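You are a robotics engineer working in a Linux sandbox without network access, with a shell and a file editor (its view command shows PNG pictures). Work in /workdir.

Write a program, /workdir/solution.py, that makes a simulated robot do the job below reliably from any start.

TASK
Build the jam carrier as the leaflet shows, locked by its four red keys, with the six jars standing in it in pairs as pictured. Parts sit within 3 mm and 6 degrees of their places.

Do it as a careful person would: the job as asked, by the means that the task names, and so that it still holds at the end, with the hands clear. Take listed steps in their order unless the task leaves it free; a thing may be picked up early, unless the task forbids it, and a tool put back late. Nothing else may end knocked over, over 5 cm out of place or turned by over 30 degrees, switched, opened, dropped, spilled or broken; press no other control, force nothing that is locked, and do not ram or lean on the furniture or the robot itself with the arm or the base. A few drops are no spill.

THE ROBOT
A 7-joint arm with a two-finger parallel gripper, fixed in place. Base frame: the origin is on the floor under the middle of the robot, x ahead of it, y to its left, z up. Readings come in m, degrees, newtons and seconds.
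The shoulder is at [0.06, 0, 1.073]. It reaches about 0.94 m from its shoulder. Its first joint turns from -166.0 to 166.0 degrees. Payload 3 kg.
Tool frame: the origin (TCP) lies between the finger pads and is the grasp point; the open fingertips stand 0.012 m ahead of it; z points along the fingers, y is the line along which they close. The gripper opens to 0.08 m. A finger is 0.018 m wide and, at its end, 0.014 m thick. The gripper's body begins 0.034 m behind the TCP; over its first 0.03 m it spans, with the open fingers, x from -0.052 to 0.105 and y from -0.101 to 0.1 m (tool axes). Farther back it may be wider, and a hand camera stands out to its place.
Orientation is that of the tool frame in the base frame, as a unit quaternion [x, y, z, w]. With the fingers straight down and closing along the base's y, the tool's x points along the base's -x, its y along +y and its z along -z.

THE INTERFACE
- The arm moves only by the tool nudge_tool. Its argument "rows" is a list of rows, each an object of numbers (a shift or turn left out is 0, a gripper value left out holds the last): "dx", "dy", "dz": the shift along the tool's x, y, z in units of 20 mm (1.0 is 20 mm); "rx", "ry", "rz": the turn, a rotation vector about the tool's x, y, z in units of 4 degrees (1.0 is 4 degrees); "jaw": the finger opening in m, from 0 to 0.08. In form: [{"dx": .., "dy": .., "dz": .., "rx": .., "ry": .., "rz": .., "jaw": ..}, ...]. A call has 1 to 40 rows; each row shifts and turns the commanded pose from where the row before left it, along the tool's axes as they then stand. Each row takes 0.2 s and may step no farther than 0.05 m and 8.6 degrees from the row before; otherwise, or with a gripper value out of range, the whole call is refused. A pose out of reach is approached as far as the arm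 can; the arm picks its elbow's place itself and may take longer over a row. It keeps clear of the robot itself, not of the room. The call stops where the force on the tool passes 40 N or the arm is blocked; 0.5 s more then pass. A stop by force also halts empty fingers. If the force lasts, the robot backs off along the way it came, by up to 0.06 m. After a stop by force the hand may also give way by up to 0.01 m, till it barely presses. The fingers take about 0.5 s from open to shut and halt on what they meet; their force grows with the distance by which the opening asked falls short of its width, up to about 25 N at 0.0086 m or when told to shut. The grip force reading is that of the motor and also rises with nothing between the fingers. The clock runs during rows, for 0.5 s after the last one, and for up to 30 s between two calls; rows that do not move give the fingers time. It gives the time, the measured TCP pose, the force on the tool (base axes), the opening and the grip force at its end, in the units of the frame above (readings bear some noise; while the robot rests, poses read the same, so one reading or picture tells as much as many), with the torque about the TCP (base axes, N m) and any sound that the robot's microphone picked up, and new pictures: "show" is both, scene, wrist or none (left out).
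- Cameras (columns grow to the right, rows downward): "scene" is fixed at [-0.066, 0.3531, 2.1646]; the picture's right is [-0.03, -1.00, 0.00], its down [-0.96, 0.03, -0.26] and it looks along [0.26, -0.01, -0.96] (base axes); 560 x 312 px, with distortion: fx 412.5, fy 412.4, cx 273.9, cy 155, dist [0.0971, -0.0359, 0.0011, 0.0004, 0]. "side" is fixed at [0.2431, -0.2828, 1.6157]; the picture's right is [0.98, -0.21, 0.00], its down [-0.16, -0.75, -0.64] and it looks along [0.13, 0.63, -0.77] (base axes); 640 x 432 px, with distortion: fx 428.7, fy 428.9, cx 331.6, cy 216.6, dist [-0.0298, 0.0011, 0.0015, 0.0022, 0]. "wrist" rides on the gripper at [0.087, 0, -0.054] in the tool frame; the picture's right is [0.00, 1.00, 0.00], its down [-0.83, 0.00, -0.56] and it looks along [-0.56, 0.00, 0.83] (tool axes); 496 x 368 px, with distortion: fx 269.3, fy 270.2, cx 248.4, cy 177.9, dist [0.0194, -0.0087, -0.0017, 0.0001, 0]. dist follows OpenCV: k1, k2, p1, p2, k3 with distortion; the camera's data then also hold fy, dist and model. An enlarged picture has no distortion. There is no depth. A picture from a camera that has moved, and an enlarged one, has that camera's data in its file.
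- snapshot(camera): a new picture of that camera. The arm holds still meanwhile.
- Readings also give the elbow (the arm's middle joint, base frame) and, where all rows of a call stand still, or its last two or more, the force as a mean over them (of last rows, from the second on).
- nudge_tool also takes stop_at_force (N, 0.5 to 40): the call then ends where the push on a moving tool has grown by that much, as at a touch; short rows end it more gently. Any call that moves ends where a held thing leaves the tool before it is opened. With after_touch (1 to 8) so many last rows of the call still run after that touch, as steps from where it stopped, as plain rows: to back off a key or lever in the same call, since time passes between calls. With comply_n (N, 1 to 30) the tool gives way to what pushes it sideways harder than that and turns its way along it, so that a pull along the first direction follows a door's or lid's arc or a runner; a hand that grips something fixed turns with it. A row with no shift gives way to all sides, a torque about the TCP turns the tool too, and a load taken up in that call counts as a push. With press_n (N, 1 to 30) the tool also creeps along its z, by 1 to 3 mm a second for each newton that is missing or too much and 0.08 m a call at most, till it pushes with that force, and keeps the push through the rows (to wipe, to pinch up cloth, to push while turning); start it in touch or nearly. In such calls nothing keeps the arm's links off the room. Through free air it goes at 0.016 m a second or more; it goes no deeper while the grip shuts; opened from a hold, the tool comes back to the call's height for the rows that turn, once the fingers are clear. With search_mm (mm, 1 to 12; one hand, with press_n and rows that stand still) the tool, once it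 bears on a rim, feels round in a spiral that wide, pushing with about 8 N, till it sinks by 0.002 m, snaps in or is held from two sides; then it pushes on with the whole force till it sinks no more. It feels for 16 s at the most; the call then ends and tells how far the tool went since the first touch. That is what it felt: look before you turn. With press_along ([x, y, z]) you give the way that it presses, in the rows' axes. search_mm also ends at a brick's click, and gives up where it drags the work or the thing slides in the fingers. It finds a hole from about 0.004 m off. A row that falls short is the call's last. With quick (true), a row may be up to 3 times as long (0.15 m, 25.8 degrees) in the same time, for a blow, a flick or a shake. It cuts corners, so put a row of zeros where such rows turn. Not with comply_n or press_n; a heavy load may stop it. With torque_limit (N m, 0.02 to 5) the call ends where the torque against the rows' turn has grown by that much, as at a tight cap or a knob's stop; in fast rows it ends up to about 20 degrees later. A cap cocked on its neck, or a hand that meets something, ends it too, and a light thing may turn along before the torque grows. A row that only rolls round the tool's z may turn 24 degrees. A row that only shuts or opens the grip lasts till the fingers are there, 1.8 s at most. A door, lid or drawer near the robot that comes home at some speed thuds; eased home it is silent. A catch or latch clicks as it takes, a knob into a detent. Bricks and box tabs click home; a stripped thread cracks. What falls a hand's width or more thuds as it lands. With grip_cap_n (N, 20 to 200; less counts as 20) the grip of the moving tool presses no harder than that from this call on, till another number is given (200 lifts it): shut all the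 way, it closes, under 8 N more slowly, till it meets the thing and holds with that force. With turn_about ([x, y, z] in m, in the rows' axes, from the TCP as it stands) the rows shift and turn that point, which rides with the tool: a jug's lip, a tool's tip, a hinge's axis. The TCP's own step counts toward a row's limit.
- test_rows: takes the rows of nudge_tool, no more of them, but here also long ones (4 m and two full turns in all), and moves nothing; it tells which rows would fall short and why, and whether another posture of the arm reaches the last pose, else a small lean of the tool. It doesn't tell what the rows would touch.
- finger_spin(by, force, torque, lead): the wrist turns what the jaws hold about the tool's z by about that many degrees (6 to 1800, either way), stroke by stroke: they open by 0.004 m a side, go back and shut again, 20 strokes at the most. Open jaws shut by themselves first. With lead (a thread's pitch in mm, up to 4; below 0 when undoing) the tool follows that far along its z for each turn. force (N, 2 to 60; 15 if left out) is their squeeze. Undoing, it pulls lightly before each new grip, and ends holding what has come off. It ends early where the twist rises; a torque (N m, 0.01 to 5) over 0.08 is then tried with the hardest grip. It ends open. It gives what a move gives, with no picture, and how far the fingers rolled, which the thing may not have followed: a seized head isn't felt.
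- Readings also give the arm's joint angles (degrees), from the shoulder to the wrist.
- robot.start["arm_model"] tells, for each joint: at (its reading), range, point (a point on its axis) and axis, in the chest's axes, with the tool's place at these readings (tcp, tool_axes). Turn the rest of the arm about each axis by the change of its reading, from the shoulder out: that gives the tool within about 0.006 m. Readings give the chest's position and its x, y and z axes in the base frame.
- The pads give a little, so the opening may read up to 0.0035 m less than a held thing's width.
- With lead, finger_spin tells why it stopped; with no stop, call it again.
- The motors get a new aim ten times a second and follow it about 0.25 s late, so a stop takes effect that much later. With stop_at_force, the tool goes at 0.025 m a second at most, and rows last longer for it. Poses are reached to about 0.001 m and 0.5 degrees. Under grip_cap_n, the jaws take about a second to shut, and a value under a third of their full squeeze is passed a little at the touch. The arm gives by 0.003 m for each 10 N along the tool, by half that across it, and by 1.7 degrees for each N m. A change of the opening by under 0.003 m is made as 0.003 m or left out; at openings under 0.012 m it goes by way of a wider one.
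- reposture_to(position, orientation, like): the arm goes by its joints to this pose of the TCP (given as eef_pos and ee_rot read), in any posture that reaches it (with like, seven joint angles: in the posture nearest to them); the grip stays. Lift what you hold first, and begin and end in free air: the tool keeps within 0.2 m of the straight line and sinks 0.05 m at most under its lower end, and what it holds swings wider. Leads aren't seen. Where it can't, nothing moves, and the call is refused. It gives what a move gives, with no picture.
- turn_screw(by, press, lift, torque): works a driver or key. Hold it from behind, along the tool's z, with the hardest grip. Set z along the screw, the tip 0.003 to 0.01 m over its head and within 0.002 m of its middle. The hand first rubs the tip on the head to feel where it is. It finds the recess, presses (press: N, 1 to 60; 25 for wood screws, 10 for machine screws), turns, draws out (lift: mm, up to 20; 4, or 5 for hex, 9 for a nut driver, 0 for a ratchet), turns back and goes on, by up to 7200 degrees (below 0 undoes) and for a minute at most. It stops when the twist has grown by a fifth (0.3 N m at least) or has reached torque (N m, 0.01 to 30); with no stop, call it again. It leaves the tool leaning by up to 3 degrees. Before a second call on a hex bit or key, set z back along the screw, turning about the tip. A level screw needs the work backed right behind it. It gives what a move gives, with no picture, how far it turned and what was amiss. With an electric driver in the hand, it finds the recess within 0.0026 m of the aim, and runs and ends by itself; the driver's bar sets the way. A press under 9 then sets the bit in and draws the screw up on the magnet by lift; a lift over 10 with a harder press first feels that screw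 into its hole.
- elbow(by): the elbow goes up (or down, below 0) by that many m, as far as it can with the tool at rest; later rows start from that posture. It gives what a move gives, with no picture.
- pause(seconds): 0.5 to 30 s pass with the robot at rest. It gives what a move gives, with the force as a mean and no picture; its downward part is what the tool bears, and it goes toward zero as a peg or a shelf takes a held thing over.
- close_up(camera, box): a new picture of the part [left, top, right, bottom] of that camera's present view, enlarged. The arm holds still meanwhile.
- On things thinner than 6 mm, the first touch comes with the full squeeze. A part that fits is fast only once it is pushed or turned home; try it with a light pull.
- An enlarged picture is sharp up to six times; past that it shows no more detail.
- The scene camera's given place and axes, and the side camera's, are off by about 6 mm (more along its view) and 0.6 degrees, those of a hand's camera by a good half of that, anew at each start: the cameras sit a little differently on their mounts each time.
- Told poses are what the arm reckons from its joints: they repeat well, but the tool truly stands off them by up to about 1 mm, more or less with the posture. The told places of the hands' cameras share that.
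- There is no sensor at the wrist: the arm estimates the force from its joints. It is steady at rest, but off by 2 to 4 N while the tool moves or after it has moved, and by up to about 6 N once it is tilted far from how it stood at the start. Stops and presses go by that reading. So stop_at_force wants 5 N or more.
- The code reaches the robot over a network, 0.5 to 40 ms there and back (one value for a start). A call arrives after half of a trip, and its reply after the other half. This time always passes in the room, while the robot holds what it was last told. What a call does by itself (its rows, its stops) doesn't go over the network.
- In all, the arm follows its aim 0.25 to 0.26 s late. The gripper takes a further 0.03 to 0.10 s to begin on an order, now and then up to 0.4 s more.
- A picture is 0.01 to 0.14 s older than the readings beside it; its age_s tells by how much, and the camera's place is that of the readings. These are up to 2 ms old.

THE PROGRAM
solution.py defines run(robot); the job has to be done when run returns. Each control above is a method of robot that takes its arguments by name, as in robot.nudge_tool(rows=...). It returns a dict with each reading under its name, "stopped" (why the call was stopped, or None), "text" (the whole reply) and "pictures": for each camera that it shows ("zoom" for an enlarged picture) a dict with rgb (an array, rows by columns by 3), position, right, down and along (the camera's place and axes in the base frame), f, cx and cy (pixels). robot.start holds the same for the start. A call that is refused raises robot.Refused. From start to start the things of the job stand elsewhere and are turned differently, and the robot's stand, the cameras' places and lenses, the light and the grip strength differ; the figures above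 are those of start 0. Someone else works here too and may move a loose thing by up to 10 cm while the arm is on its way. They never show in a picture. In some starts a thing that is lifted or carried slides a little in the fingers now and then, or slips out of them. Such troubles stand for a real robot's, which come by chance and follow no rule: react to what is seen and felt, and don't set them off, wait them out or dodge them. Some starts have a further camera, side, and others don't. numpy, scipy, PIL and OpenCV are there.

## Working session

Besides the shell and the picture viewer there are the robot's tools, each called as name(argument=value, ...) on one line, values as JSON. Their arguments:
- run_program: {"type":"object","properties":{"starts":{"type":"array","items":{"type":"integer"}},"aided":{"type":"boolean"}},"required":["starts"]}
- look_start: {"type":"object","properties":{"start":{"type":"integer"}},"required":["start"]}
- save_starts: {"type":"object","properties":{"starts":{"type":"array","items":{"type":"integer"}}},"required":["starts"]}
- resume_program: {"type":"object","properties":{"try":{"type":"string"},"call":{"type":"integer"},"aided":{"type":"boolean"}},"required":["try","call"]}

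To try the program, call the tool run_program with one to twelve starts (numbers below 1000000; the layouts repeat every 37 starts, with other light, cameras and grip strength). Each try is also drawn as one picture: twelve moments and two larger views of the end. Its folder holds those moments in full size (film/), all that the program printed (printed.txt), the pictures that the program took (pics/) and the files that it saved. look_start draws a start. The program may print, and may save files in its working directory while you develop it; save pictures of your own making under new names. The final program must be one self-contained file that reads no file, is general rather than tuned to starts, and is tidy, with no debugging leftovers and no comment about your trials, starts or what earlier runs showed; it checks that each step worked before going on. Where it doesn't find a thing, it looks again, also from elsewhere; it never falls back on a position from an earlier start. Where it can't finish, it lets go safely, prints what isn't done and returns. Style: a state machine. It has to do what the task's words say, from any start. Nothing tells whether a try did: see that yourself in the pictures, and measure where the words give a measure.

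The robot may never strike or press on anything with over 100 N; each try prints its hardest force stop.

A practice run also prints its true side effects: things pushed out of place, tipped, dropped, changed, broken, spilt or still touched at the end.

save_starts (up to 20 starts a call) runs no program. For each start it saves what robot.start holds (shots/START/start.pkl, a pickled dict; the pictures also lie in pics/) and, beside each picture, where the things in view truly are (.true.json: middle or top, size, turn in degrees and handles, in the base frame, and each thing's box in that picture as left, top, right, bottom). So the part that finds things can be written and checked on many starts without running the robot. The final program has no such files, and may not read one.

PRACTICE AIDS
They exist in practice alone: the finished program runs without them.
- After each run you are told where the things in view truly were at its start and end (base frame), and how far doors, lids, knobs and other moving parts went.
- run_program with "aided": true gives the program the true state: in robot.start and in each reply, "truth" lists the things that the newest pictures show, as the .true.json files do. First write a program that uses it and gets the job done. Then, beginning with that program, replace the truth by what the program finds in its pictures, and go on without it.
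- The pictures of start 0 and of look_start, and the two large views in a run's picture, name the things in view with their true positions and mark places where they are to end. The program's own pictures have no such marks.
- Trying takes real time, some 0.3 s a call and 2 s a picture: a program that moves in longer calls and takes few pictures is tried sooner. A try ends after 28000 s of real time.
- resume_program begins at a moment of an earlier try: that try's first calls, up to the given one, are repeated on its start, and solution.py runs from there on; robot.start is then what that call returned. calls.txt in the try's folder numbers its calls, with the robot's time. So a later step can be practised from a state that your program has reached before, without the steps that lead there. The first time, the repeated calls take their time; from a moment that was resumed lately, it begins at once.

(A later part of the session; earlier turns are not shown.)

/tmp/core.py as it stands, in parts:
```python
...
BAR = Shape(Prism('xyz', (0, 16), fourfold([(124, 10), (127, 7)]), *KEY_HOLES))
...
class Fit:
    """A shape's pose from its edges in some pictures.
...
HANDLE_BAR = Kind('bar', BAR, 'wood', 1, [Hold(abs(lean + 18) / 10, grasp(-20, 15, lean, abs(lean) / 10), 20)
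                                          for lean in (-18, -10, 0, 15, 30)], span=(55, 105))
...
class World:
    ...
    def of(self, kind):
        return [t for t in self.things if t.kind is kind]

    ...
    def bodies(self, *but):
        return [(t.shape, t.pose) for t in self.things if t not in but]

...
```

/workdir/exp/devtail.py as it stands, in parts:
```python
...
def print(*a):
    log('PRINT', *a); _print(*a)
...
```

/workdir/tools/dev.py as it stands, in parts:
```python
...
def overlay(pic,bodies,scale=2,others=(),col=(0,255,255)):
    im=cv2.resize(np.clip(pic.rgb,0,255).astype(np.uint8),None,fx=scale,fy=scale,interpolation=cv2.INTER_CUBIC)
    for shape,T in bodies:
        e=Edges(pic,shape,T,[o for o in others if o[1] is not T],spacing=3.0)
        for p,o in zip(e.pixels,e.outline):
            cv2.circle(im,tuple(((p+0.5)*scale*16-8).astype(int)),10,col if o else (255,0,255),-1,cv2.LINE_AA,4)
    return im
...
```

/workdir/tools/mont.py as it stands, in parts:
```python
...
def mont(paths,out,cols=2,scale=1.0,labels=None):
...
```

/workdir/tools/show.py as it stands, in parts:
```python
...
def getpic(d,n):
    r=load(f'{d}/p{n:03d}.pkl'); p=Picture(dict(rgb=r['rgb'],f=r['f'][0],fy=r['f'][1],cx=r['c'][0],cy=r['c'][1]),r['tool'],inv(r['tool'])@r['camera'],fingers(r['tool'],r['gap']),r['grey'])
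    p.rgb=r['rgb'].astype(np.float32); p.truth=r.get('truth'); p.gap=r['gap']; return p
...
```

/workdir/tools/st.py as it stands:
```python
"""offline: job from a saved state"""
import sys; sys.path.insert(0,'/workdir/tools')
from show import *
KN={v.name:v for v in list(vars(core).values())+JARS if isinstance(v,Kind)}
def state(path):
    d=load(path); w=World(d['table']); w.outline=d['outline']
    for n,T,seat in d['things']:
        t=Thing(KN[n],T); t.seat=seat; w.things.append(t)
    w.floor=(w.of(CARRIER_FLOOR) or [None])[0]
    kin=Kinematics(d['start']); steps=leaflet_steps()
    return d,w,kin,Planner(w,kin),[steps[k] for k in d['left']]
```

View /workdir/pics/m.png

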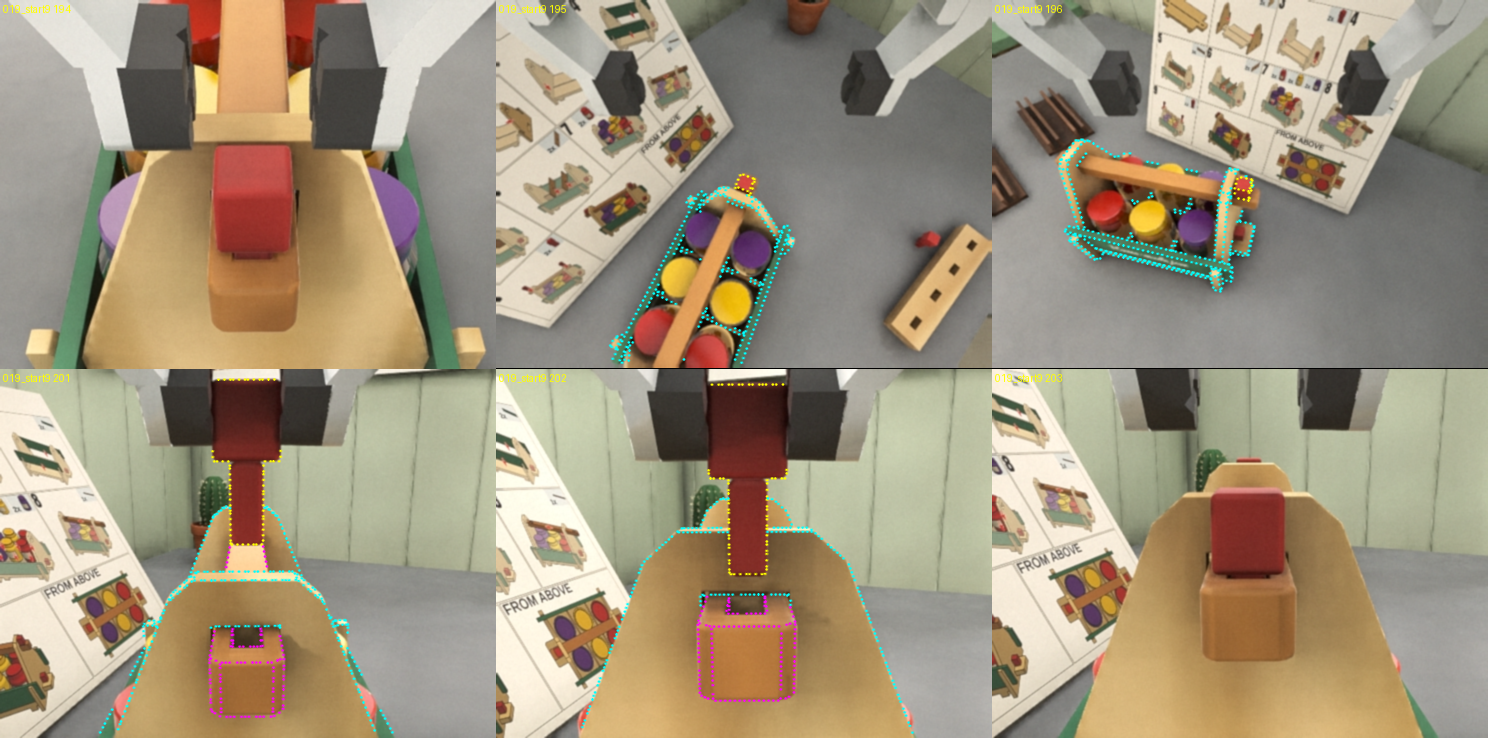

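resume_program(try="runs/019_start9", call=596)

```text
start 9: the program ran to its end; ended at 912 s after 20 calls; force stops 0; side effects: none; picture: runs/020_start9/film.png
truly, at the start (base frame, m): carrier floor middle [0.446, 0.519, 0.752], turned 107.0 degrees; carrier end middle [0.239, 0.775, 0.827], turned -56.0 degrees; carrier side middle [0.125, 0.67, 0.771], turned -54.0 degrees; short divider middle [0.018, 0.681, 0.766], turned -54.0 degrees; carrier end middle [0.281, 0.802, 0.827], turned -56.0 degrees; carrier side middle [0.157, 0.694, 0.771], turned -54.0 degrees; short divider middle [0.101, 0.566, 0.766], turned -54.0 degrees; long divider middle [0.092, 0.647, 0.769], turned -54.0 degrees; handle bar middle [0.265, 0.346, 0.748], turned -45.0 degrees; wooden key middle [0.401, 0.243, 0.759], turned -108.0 degrees; wooden key middle [0.495, 0.191, 0.763], turned -47.0 degrees; wooden key middle [0.571, 0.181, 0.759], turned -36.0 degrees; wooden key middle [0.614, 0.048, 0.759], turned -32.0 degrees; damson jam jar middle [0.786, 0.376, 0.777], turned -46.0 degrees; damson jam jar middle [0.558, 0.292, 0.777], turned 52.0 degrees; quince jam jar middle [0.681, 0.181, 0.777], turned -54.0 degrees
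truly, at the end (base frame, m): carrier floor middle [0.5, 0.501, 0.752], turned 157.0 degrees; carrier end middle [0.589, 0.463, 0.82], turned -113.0 degrees; carrier side middle [0.475, 0.442, 0.787], turned -23.0 degrees; short divider middle [0.528, 0.489, 0.782], turned -113.0 degrees; carrier end middle [0.412, 0.538, 0.819], turned -113.0 degrees; carrier side middle [0.525, 0.56, 0.787], turned 157.0 degrees; short divider middle [0.472, 0.513, 0.782], turned 67.0 degrees; long divider middle [0.5, 0.501, 0.779], turned -23.0 degrees; handle bar middle [0.504, 0.499, 0.876], turned 157.0 degrees; wooden key middle [0.6, 0.458, 0.763], turned 157.0 degrees; wooden key middle [0.604, 0.456, 0.883], turned -23.0 degrees; wooden key middle [0.571, 0.181, 0.759], turned -36.0 degrees; wooden key middle [0.399, 0.544, 0.763], turned 157.0 degrees; damson jam jar middle [0.545, 0.448, 0.801], turned -54.0 degrees; damson jam jar middle [0.569, 0.508, 0.801], turned -165.0 degrees; quince jam jar middle [0.512, 0.531, 0.801], turned 136.0 degrees
0 769.5 [ 96.1 -95.7  -2.8]
1 785.3 [ 96.2 -96.   -2.3]
2 801.1 [ 96.3 -96.   -1.9]
3 816.9 [ 96.4 -96.1  -2. ]
4 832.7 [ 96.4 -96.1  -2.3]
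5 848.5 [ 96.5 -96.2  -1.1]
6 864.3 [ 96.5 -96.2  -1.8]
7 880.1 [ 96.5 -96.2  -1.1]
8 895.9 [ 96.5 -96.1  -0.4]
steps left 1 troubles 0
```

```bash
cd /workdir && cat tools/show.py | head -50; grep -E "fit (sight|see_held) BAR \[2[78]" runs/019_start4/log.txt | cut -c1-100;  OMP_NUM_THREADS=1 python tools/show.py runs/019_start4 273 277 278 279 281 282 283 285 286 c3
```

```text
"""show.py RUNDIR n1 n2 ... : pictures with the last fits drawn (cyan) ; suffix r = raw"""
import sys; sys.path.insert(0,'/workdir/tools')
from dev import *
def getpic(d,n):
    r=load(f'{d}/p{n:03d}.pkl'); p=Picture(dict(rgb=r['rgb'],f=r['f'][0],fy=r['f'][1],cx=r['c'][0],cy=r['c'][1]),r['tool'],inv(r['tool'])@r['camera'],fingers(r['tool'],r['gap']),r['grey'])
    p.rgb=r['rgb'].astype(np.float32); p.truth=r.get('truth'); p.gap=r['gap']; return p
def getfits(d):
    out=[]; f=open(f'{d}/fits.pkl','rb')
    while True:
        try: x=pickle.load(f)
        except EOFError: return out
        x['shape']=getattr(core,x['shape']) if isinstance(x['shape'],str) else Group([(getattr(core,n),T) for n,T in x['shape']])
        x['others']=[(getattr(core,n),T) for n,T in x['others']]; out.append(x)
if __name__=='__main__':
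    ims=[];labs=[]; cols=3; sc=1
    for a in sys.argv[1:]:
        if a.startswith('runs'): d=a; F=getfits(d) if os.path.exists(d+'/fits.pkl') else []; continue
        if a.startswith('c'): cols=int(a[1:]); continue
        if a.startswith('x'): sc=float(a[1:]); continue
        n=int(a.rstrip('r')); p=getpic(d,n); im=cv2.resize(p.rgb.astype(np.uint8),None,fx=sc,fy=sc,interpolation=cv2.INTER_CUBIC)
        for x in F if not a.endswith('r') else ():
            if n in x['pics'] and (n==x['pics'][-1] or x['who'] in('measure','see_carrier','check')):
                e=Edges(p,x['shape'],x['pose'],x['others'],spacing=5.0)
                for q in e.pixels: cv2.circle(im,tuple(((q+0.5)*sc*16-8).astype(int)),11,(0,255,255) if x['who']=='see_carrier' else (255,0,255) if x['colour']!='red' else (255,255,0),-1,cv2.LINE_AA,4)
        ims.append(im[::-1,::-1].copy()); labs.append(f'{d[5:]} {n}')
    mont(ims,'/workdir/pics/m.png',min(cols,len(ims)),labels=labs)
fit sight BAR [271] six [0.5 0.6 0.3 -0. -0. -0.2] sup 0.96 n 175
fit sight BAR [271, 272] six [-1.5 -0.1 0.7 -0.1 -0.1 0.1] sup 0.86 n 335
fit see_held BAR [273] six [-0.1 -0. 1.2 0.1 -0.3 -0.1] sup 0.72 n 165
fit see_held BAR [274] six [0. 0. -0.2 0.1 -0. -0.] sup 0.73 n 165
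fit see_held BAR [275] six [-0. 0. 0. 0.1 0. -0.] sup 0.77 n 165
fit see_held BAR [276] six [-0.1 0. 0.1 0.1 0.5 0.] sup 0.74 n 159
fit sight BAR [281] six [0.5 -0.4 0.4 -0. -0. 0.1] sup 0.85 n 174
fit sight BAR [281, 282] six [-0.4 0.2 0.4 -0. -0.2 -0.] sup 0.83 n 321
fit see_held BAR [283] six [-0.8 0.1 0.3 -0. -0.6 0.1] sup 0.83 n 146
```

View /workdir/pics/m.png

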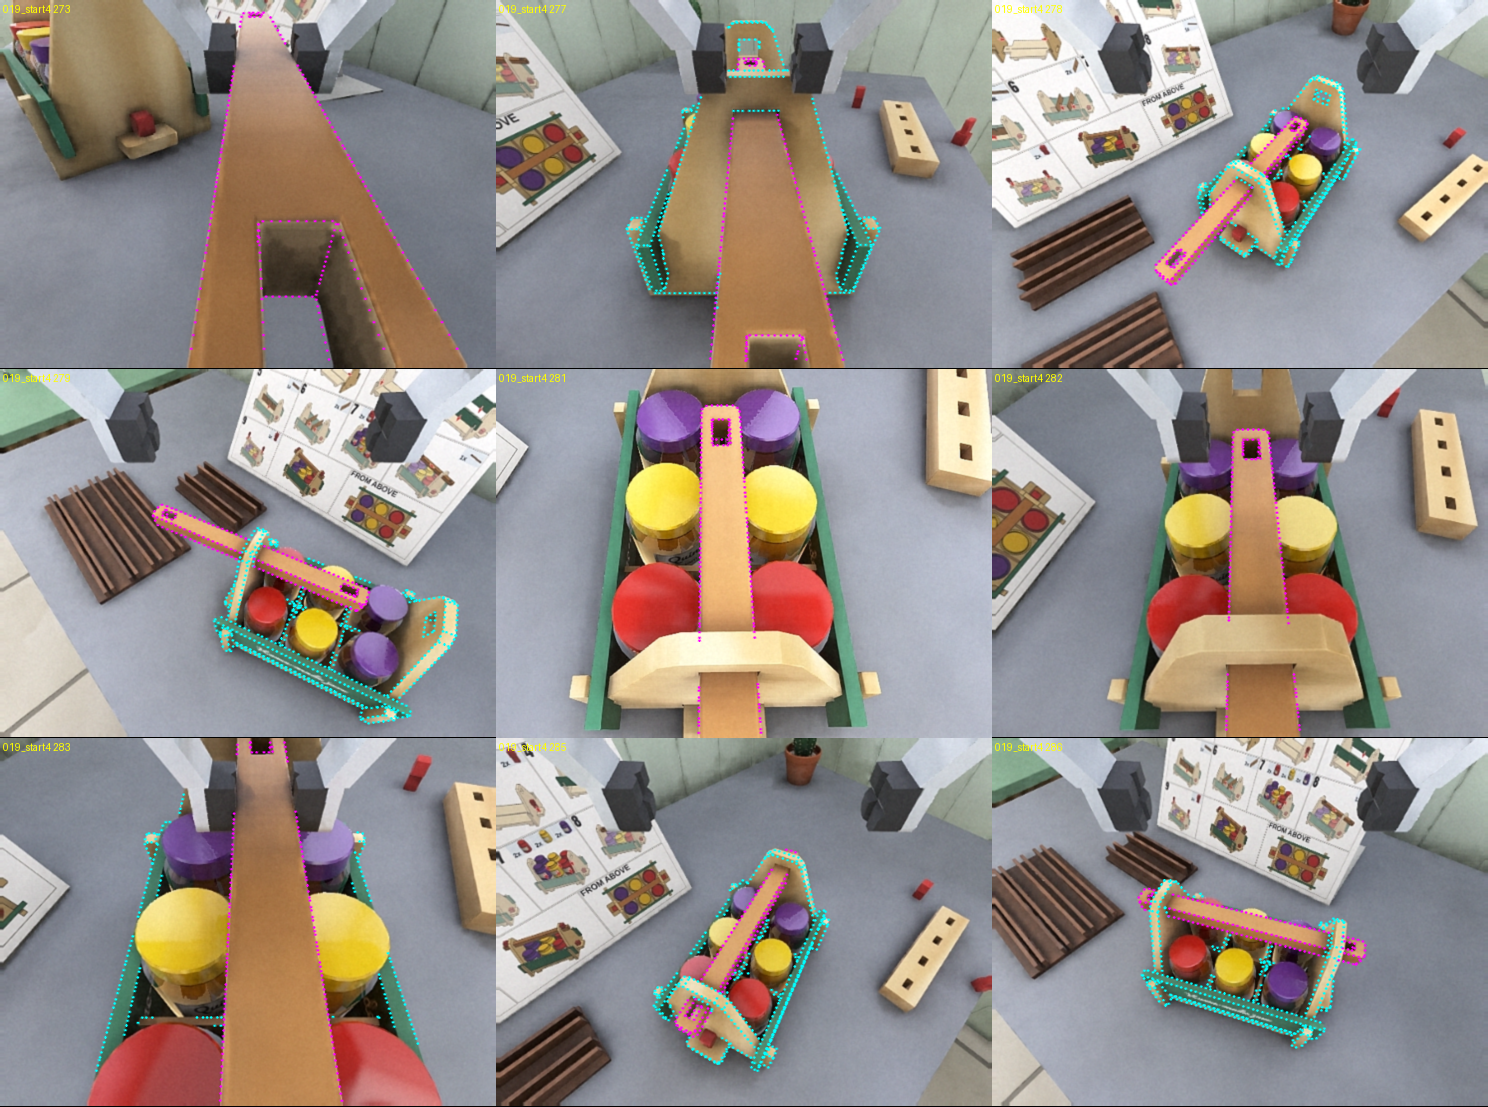

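```bash
cd /workdir && cat > /tmp/d4.py <<'E'
import sys; sys.path.insert(0,'/workdir/tools')
from st import *
r='runs/019_start4'; d,w,kin,P,steps=state(r+'/state_0893.pkl'); bar=w.of(HANDLE_BAR)[0]; ims=[];L=[]
for n in list(range(285,345)):
    if not os.path.exists(f'{r}/p{n:03d}.pkl'): break
    p=getpic(r,n); f=Fit(BAR,bar.pose,[p],(6,.5,.5,.3,.1,.2),None,w.bodies(bar),None)
    if f.seen>25: print(n,f.seen,round(f.support,2),f.six[:3],f.doubt[0].round(2)); ims.append(overlay(p,[(BAR,bar.pose)],1,w.bodies(bar))[::-1,::-1].copy()); L.append(str(n))
mont(ims[:12],'/workdir/pics/m.png',4,labels=L[:12])
E
OMP_NUM_THREADS=1 python /tmp/d4.py; sed -n '950,956p' runs/019_start4/calls.txt | cut -c1-200
```

```text
285 104 0.71 [ 0.09  0.21 -0.14] 0.28
286 111 0.78 [-0.03 -0.03 -0.14] 0.29
306 117 0.56 [-14.66   0.42   0.31] 0.41
307 100 0.56 [-17.24  -0.34  -0.1 ] 0.4
308 94 0.35 [ 0.13 -0.36  0.09] 6.0
309 96 0.46 [-19.77   0.03   0.14] 0.45
310 94 0.48 [-19.56   0.31  -0.23] 0.42
311 120 0.39 [-0.09 -0.16  0.22] 6.0
318 77 0.81 [-13.13   0.68  -0.34] 0.34
319 49 0.62 [-14.14   1.07   1.04] 0.55
326 117 0.52 [-15.19   0.7    0.4 ] 0.39
327 108 0.54 [-16.07   0.53  -0.07] 0.36
328 132 0.46 [-0.25  0.15  0.03] 5.98
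329 52 0.09 [ 0.13 -0.48 -0.01] 6.0
336 127 0.47 [-18.01   0.47   0.53] 0.43
337 102 0.5 [-18.4    1.17   0.03] 0.43
338 109 0.48 [8.01 0.1  0.08] 1.87
339 100 0.5 [-18.04   0.6    0.26] 0.46
340 97 0.5 [-19.65   0.23   0.12] 0.44
341 109 0.32 [13.44  0.32  0.06] 2.19
950 1290.5 s close_up
951 1292.8 s reposture_to
952 1294.2 s reposture_to
953 1296.1 s nudge_tool
954 1296.1 s close_up
955 1297.5 s nudge_tool
956 1297.6 s close_up
```

```bash
cd /workdir && wc -l src/*.py && ls runs | tail -20
```

```text
   287 src/a_geometry.py
   342 src/b_vision.py
   237 src/c_arm.py
   214 src/d_world.py
   341 src/e_plan.py
   590 src/f_job.py
  2011 total
016_start6
017_start6
018_start0
018_start10
018_start11
018_start12
018_start2
018_start3
018_start5
018_start7
018_start8
018_start9
019_start0
019_start1
019_start12
019_start17
019_start4
019_start6
019_start9
020_start9
```

```bash
cd /workdir && cat src/a_geometry.py
```

```text
"""Builds the jam carrier. Lengths are in mm, angles in degrees, poses are 4 x 4 matrices."""
import collections
import copy
import functools
import itertools

import cv2
import numpy as np
from scipy.spatial import ConvexHull, cKDTree
from scipy.spatial.transform import Rotation

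X, Y, Z = np.eye(3)


# ---------------------------------------------------------------- poses

def pose(rotation=None, position=(0, 0, 0)):
    T = np.eye(4)
    if rotation is not None:
        T[:3, :3] = rotation
    T[:3, 3] = position
    return T


def shift(x=0.0, y=0.0, z=0.0):
    return pose(None, (x, y, z))


def spin(axis, angle):
    return pose(Rotation.from_rotvec(np.radians(angle) * np.asarray(axis, float)).as_matrix())


def inv(T):
    return pose(T[:3, :3].T, -T[:3, :3].T @ T[:3, 3])


def apply(T, points):
    return np.asarray(points, float) @ T[:3, :3].T + T[:3, 3]


def motion(six):
    """The pose of a shift and a rotation vector, or the poses of rows of them."""
    T = np.tile(np.eye(4), np.shape(six)[:-1] + (1, 1))
    T[..., :3, :3], T[..., :3, 3] = Rotation.from_rotvec(np.radians(six[..., 3:])).as_matrix(), six[..., :3]
    return T


def six_of(T):
    return np.r_[T[:3, 3], np.degrees(Rotation.from_matrix(T[:3, :3]).as_rotvec())]


def apart(A, B):
    """The distance and the angle between two poses."""
    d = six_of(inv(A) @ B)
    return np.linalg.norm(d[:3]), np.linalg.norm(d[3:])


def between(A, B, share):
    return A @ motion(six_of(inv(A) @ B) * share)


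def shifted(T, vector):
    return pose(T[:3, :3], T[:3, 3] + vector)


def unit(v):
    return v / np.maximum(np.linalg.norm(v, axis=-1, keepdims=True), 1e-9)


def heading(v):
    return np.degrees(np.arctan2(v[1], v[0]))


def level(angle):
    return np.array([np.cos(np.radians(angle)), np.sin(np.radians(angle)), 0.0])


def wrap(angle, period=360.0):
    return (angle + period / 2) % period - period / 2


# ---------------------------------------------------------------- shapes

class Prism:
    """An outline with holes, drawn in two of the axes and pushed out along the third."""

    def __init__(self, axes, span, outline, *holes, round_=False):
        self.axes = ['xyz'.index(a) for a in axes]
        self.low, self.high = span
        self.round = round_
        loops = [self._wound(outline, 1)] + [self._wound(h, -1) for h in holes]
        self.a = np.vstack(loops)
        self.outer = slice(len(loops[0]))
        starts = np.cumsum([0] + [len(loop) for loop in loops])
        self.following = np.concatenate([np.roll(np.arange(a, b), -1) for a, b in zip(starts, starts[1:])])
        self.b = self.a[self.following]
        self.normal = unit((self.b - self.a)[:, ::-1] * (1, -1))
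        self.normal_before = self.normal[np.argsort(self.following)]
        self.corners = np.vstack([self.lift(self.a, self.low), self.lift(self.a, self.high)])

    @staticmethod
    def _wound(loop, sense):
        p = np.array(loop, float)
        area = np.sum(p[:, 0] * np.roll(p[:, 1], -1) - p[:, 1] * np.roll(p[:, 0], -1))
        return p if area * sense > 0 else p[::-1]

    def lift(self, flat, height):
        out = np.empty((len(flat), 3))
        out[:, self.axes[:2]] = flat
        out[:, self.axes[2]] = height
        return out

    def covers(self, flat):
        u, v = flat[:, :1], flat[:, 1:]
        (au, av), (bu, bv) = self.a.T, self.b.T
        spans = (av > v) != (bv > v)
        return (spans & (u < au + (v - av) * (bu - au) / np.where(bv == av, 1, bv - av))).sum(1) % 2 == 1

    def hides(self, points, eye):
        """For each point, whether its line to the eye passes through the prism."""
        p = points[:, self.axes]
        d = eye[self.axes] - p
        w = np.where(np.abs(d[:, 2]) < 1e-9, 1e-9, d[:, 2])
        ends = np.clip(np.sort(np.c_[self.low - p[:, 2], self.high - p[:, 2]] / w[:, None], 1), 0, 1)
        s, e = p[:, :2] + d[:, :2] * ends[:, :1], p[:, :2] + d[:, :2] * ends[:, 1:]
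        near = (ends[:, 1] > ends[:, 0]) & (np.maximum(s, e) > self.a.min(0)).all(1) \
            & (np.minimum(s, e) < self.a.max(0)).all(1)
        s, e = s[near, None], e[near, None]

        def side(a, b, c):
            return (b[..., 0] - a[..., 0]) * (c[..., 1] - a[..., 1]) > (b[..., 1] - a[..., 1]) * (c[..., 0] - a[..., 0])

        cut = (side(s, e, self.a) != side(s, e, self.b)) & (side(self.a, self.b, s) != side(self.a, self.b, e))
        near[near] = cut.any(1) | self.covers(s[:, 0])
        return near

    def edges(self):
        """Each edge as its ends, the normals of its two faces and whether it only shows in outline."""
        out = []
        walls, before = self.lift(self.normal, 0), self.lift(self.normal_before, 0)
        for height, sense in ((self.low, -1), (self.high, 1)):
            cap = np.eye(3)[self.axes[2]] * sense
            out += [(a, b, n, cap, False) for a, b, n in zip(self.lift(self.a, height), self.lift(self.b, height), walls)]
        return out + [(a, b, n, m, self.round)
                      for a, b, n, m in zip(self.lift(self.a, self.low), self.lift(self.a, self.high), walls, before)]

    def skin(self, step):
        """Points spread evenly over the surface, each with its normal."""
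        def spread(length):
            count = max(1, int(round(length / step)))
            return (np.arange(count) + 0.5) / count

        rim = np.vstack([[np.r_[a + share * (b - a), n] for share in spread(np.linalg.norm(b - a))]
                         for a, b, n in zip(self.a, self.b, self.normal)])
        low, size = self.a.min(0), np.ptp(self.a, axis=0)
        face = low + size * np.array(list(itertools.product(*map(spread, size))))
        face = face[self.covers(face)]
        heights = self.low + (self.high - self.low) * spread(self.high - self.low)
        return np.vstack([np.c_[self.lift(rim[:, :2], h), self.lift(rim[:, 2:], 0)] for h in heights]
                         + [np.c_[self.lift(face, h), self.lift(0 * face, s)] for h, s in ((self.low, -1), (self.high, 1))])


class Shape:
    """A rigid body made of prisms, with points along its edges and over its surface."""

    def __init__(self, *prisms, step=6.0):
        self.prisms = prisms
        self.pitch = step / 6
        self.corners = np.vstack([p.corners for p in prisms])
        self.low, self.high = self.corners.min(0), self.corners.max(0)
        self.middle = (self.low + self.high) / 2
        self.radius = np.linalg.norm(self.high - self.low) / 2
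        self.skin, self.normals = np.hsplit(np.vstack([p.skin(step) for p in prisms]), 2)
        rows = []
        for a, b, n, m, smooth in [e for p in prisms for e in p.edges()]:
            count = max(1, int(round(np.linalg.norm(b - a) / self.pitch)))
            points = a + (b - a) * ((np.arange(count) + 0.5) / count)[:, None]
            rows.append(np.c_[points, np.tile(np.r_[unit(b - a), n, m, smooth], (count, 1))])
        rows = np.vstack(rows)
        free = np.ones(len(rows), bool)
        for p in prisms if len(prisms) > 1 else ():
            for out, back in ((6, 9), (9, 6)):
                q = (rows[:, :3] + 0.3 * rows[:, out:out + 3] - 0.1 * rows[:, back:back + 3])[:, p.axes]
                free &= ~((q[:, 2] > p.low) & (q[:, 2] < p.high) & p.covers(q[:, :2]))
        self.rim = rows[free]
        self.cloud = np.vstack([p.skin(0.6 * step)[:, :3] for p in prisms] + [self.corners, self.rim[::3, :3]])

    def hides(self, points, eye):
        hidden = np.zeros(len(points), bool)
        ray = unit(points - eye)
        near = np.linalg.norm(np.cross(ray, self.middle - eye), axis=1) < self.radius
        if near.any():
            hidden[near] = np.any([p.hides(points[near], eye) for p in self.prisms], 0)
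        return hidden


class Group:
    """Shapes at fixed poses, to be looked at as one."""
    pitch = 1.0

    def __init__(self, bodies):
        self.bodies = bodies
        self.corners = np.vstack([apply(T, shape.corners) for shape, T in bodies])
        self.middle = (self.corners.min(0) + self.corners.max(0)) / 2
        self.radius = np.linalg.norm(np.ptp(self.corners, axis=0)) / 2
        self.rim = np.vstack([np.c_[apply(T, shape.rim[:, :3]), shape.rim[:, 3:12] @ np.kron(np.eye(3), T[:3, :3].T),
                                    shape.rim[:, 12]] for shape, T in bodies])

    def hides(self, points, eye):
        return hidden_by(self.bodies, points, eye)


def hidden_by(bodies, points, eye):
    hidden = np.zeros(len(points), bool)
    for shape, T in bodies:
        back = inv(T)
        hidden |= shape.hides(apply(back, points), apply(back, eye))
    return hidden


def rectangle(u0, u1, v0, v1):
    return [(u0, v0), (u1, v0), (u1, v1), (u0, v1)]


def box(x0, x1, y0, y1, z0, z1):
    return Prism('xyz', (z0, z1), rectangle(x0, x1, y0, y1))


def drum(radius, z0, z1):
    return Prism('xyz', (z0, z1), [radius * level(a)[:2] for a in range(0, 360, 15)], round_=True)


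def mirrored(half):
    """An outline from its half on the positive side of the first axis."""
    return half + [(-u, v) for u, v in half[::-1]]


def fourfold(quarter):
    return mirrored([(u, -v) for u, v in quarter] + quarter[::-1])


def slot(middle, half, mouth, depth):
    """A slot with chamfers in an outline that runs along the first axis; depth is signed."""
    chamfer = np.sign(depth) * 2
    return [(middle - half - 2, mouth), (middle - half, mouth + chamfer), (middle - half, mouth + depth),
            (middle + half, mouth + depth), (middle + half, mouth + chamfer), (middle + half + 2, mouth)]


KEY_HOLES = [rectangle(100, 117, -4.5, 4.5), rectangle(-117, -100, -4.5, 4.5)]
FLOOR_OUTLINE = fourfold([(90, 68), (90, 24), (124, 24), (127, 21)])
FLOOR = Shape(Prism('xyz', (12, 24), FLOOR_OUTLINE, rectangle(-90, 90, -2.5, 2.5), *KEY_HOLES))
END_OUTLINE = mirrored([(78, 0), (78, 70), (70.5, 70), (68.5, 68), (68.5, 45.5), (59.5, 45.5), (59.5, 65.5),
                        (23.5, 152), (15.5, 159)])
END = Shape(Prism('xzy', (-5, 5), END_OUTLINE, rectangle(-24.5, 24.5, 11.5, 24.5), rectangle(-10.5, 10.5, 127.5, 144.5)))
RACKED_ENDS = Shape(*[Prism('xzy', (y - 5, y + 5), [(u, max(v + 8, 29)) for u, v in END_OUTLINE]) for y in (-25, 25)])
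SIDE = Shape(Prism('xzy', (-4, 4), mirrored(slot(95.25, 5.75, 0, 22.5) + [(113, 0), (113, 46)])))
RACKED_SIDES = Shape(box(-113, 113, 16, 24, 22, 54), box(-113, 113, 56, 64, 22, 54))
LONG = Shape(Prism('xzy', (-2, 2), mirrored([(87, 0), (89, 2), (89, 42)] + slot(30.4, 2.5, 42, -18.25)[::-1])))
SHORT = Shape(Prism('xzy', (-2, 2), slot(0, 2.5, 0, 18.25) + [(59, 0), (59, 36), (-59, 36), (-59, 0)]))
BAR = Shape(Prism('xyz', (0, 16), fourfold([(124, 10), (127, 7)]), *KEY_HOLES))
KEY = Shape(Prism('yzx', (-8, 8), mirrored([(4, 0), (4, 20), (8, 20), (8, 38)])), step=4.0)
JAR = Shape(drum(26, 0, 55), drum(22.5, 61, 74))
LID = Shape(drum(22.5, 61, 73.4))


def rack(length, width, top, rows):
    rails = [[(y + s * (half + 6), 8), (y + s * (half + 6), top), (y + s * half, top), (y + s * half, 8)][::-s]
             for y, half in rows for s in (-1, 1)]
    return Shape(Prism('yzx', (-length, length), [(width, 8), (width, 0), (-width, 0), (-width, 8)] + sum(rails, [])))


END_RACK = rack(84, 46, 29, [(-25, 5.5), (25, 5.5)])
SIDE_RACK = rack(130, 82, 22, [(-60, 2.5), (-20, 2.5), (20, 4.5), (60, 4.5)])
RACK_PLATE = Shape(box(-130, 130, -82, 82, 0, 15), step=12.0)
BLOCK_HOLES = (-75, -25, 25, 75)
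BLOCK = Shape(Prism('xyz', (0, 24), rectangle(-100, 100, -22, 22),
                    *[rectangle(x - 8.5, x + 8.5, -4.5, 4.5) for x in BLOCK_HOLES]))
LEAFLET = Shape(Prism('yzx', (-210, 210), [(0, 3), (149, 260), (152, 258), (3, 1)]), step=12.0)
FINGER = Shape(Prism('yzx', (-9.5, 9.5), [(-0.5, 10), (14.5, 10), (15, -6), (27, -22), (27, -36), (14, -36), (14, -22),
                                          (6, -7), (-0.5, -7)]))
PADS = Shape(box(-9, 9, 40, 49.35, -5.6, 9.25), box(-9, 9, -49.35, -40, -5.6, 9.25), step=3.0)
PADS.rim = PADS.rim[(np.abs(PADS.rim[:, 1]) > 42) & (np.abs(PADS.rim[:, 3]) < 0.5)
                    & ~((np.abs(PADS.rim[:, 4]) > 0.9) & (PADS.rim[:, 0] > 8) & (PADS.rim[:, 2] < 0))]


def fingers(tool, gap):
    return [(FINGER, tool @ spin(Z, a) @ shift(0, gap / 2, 0)) for a in (0, 180)]
```

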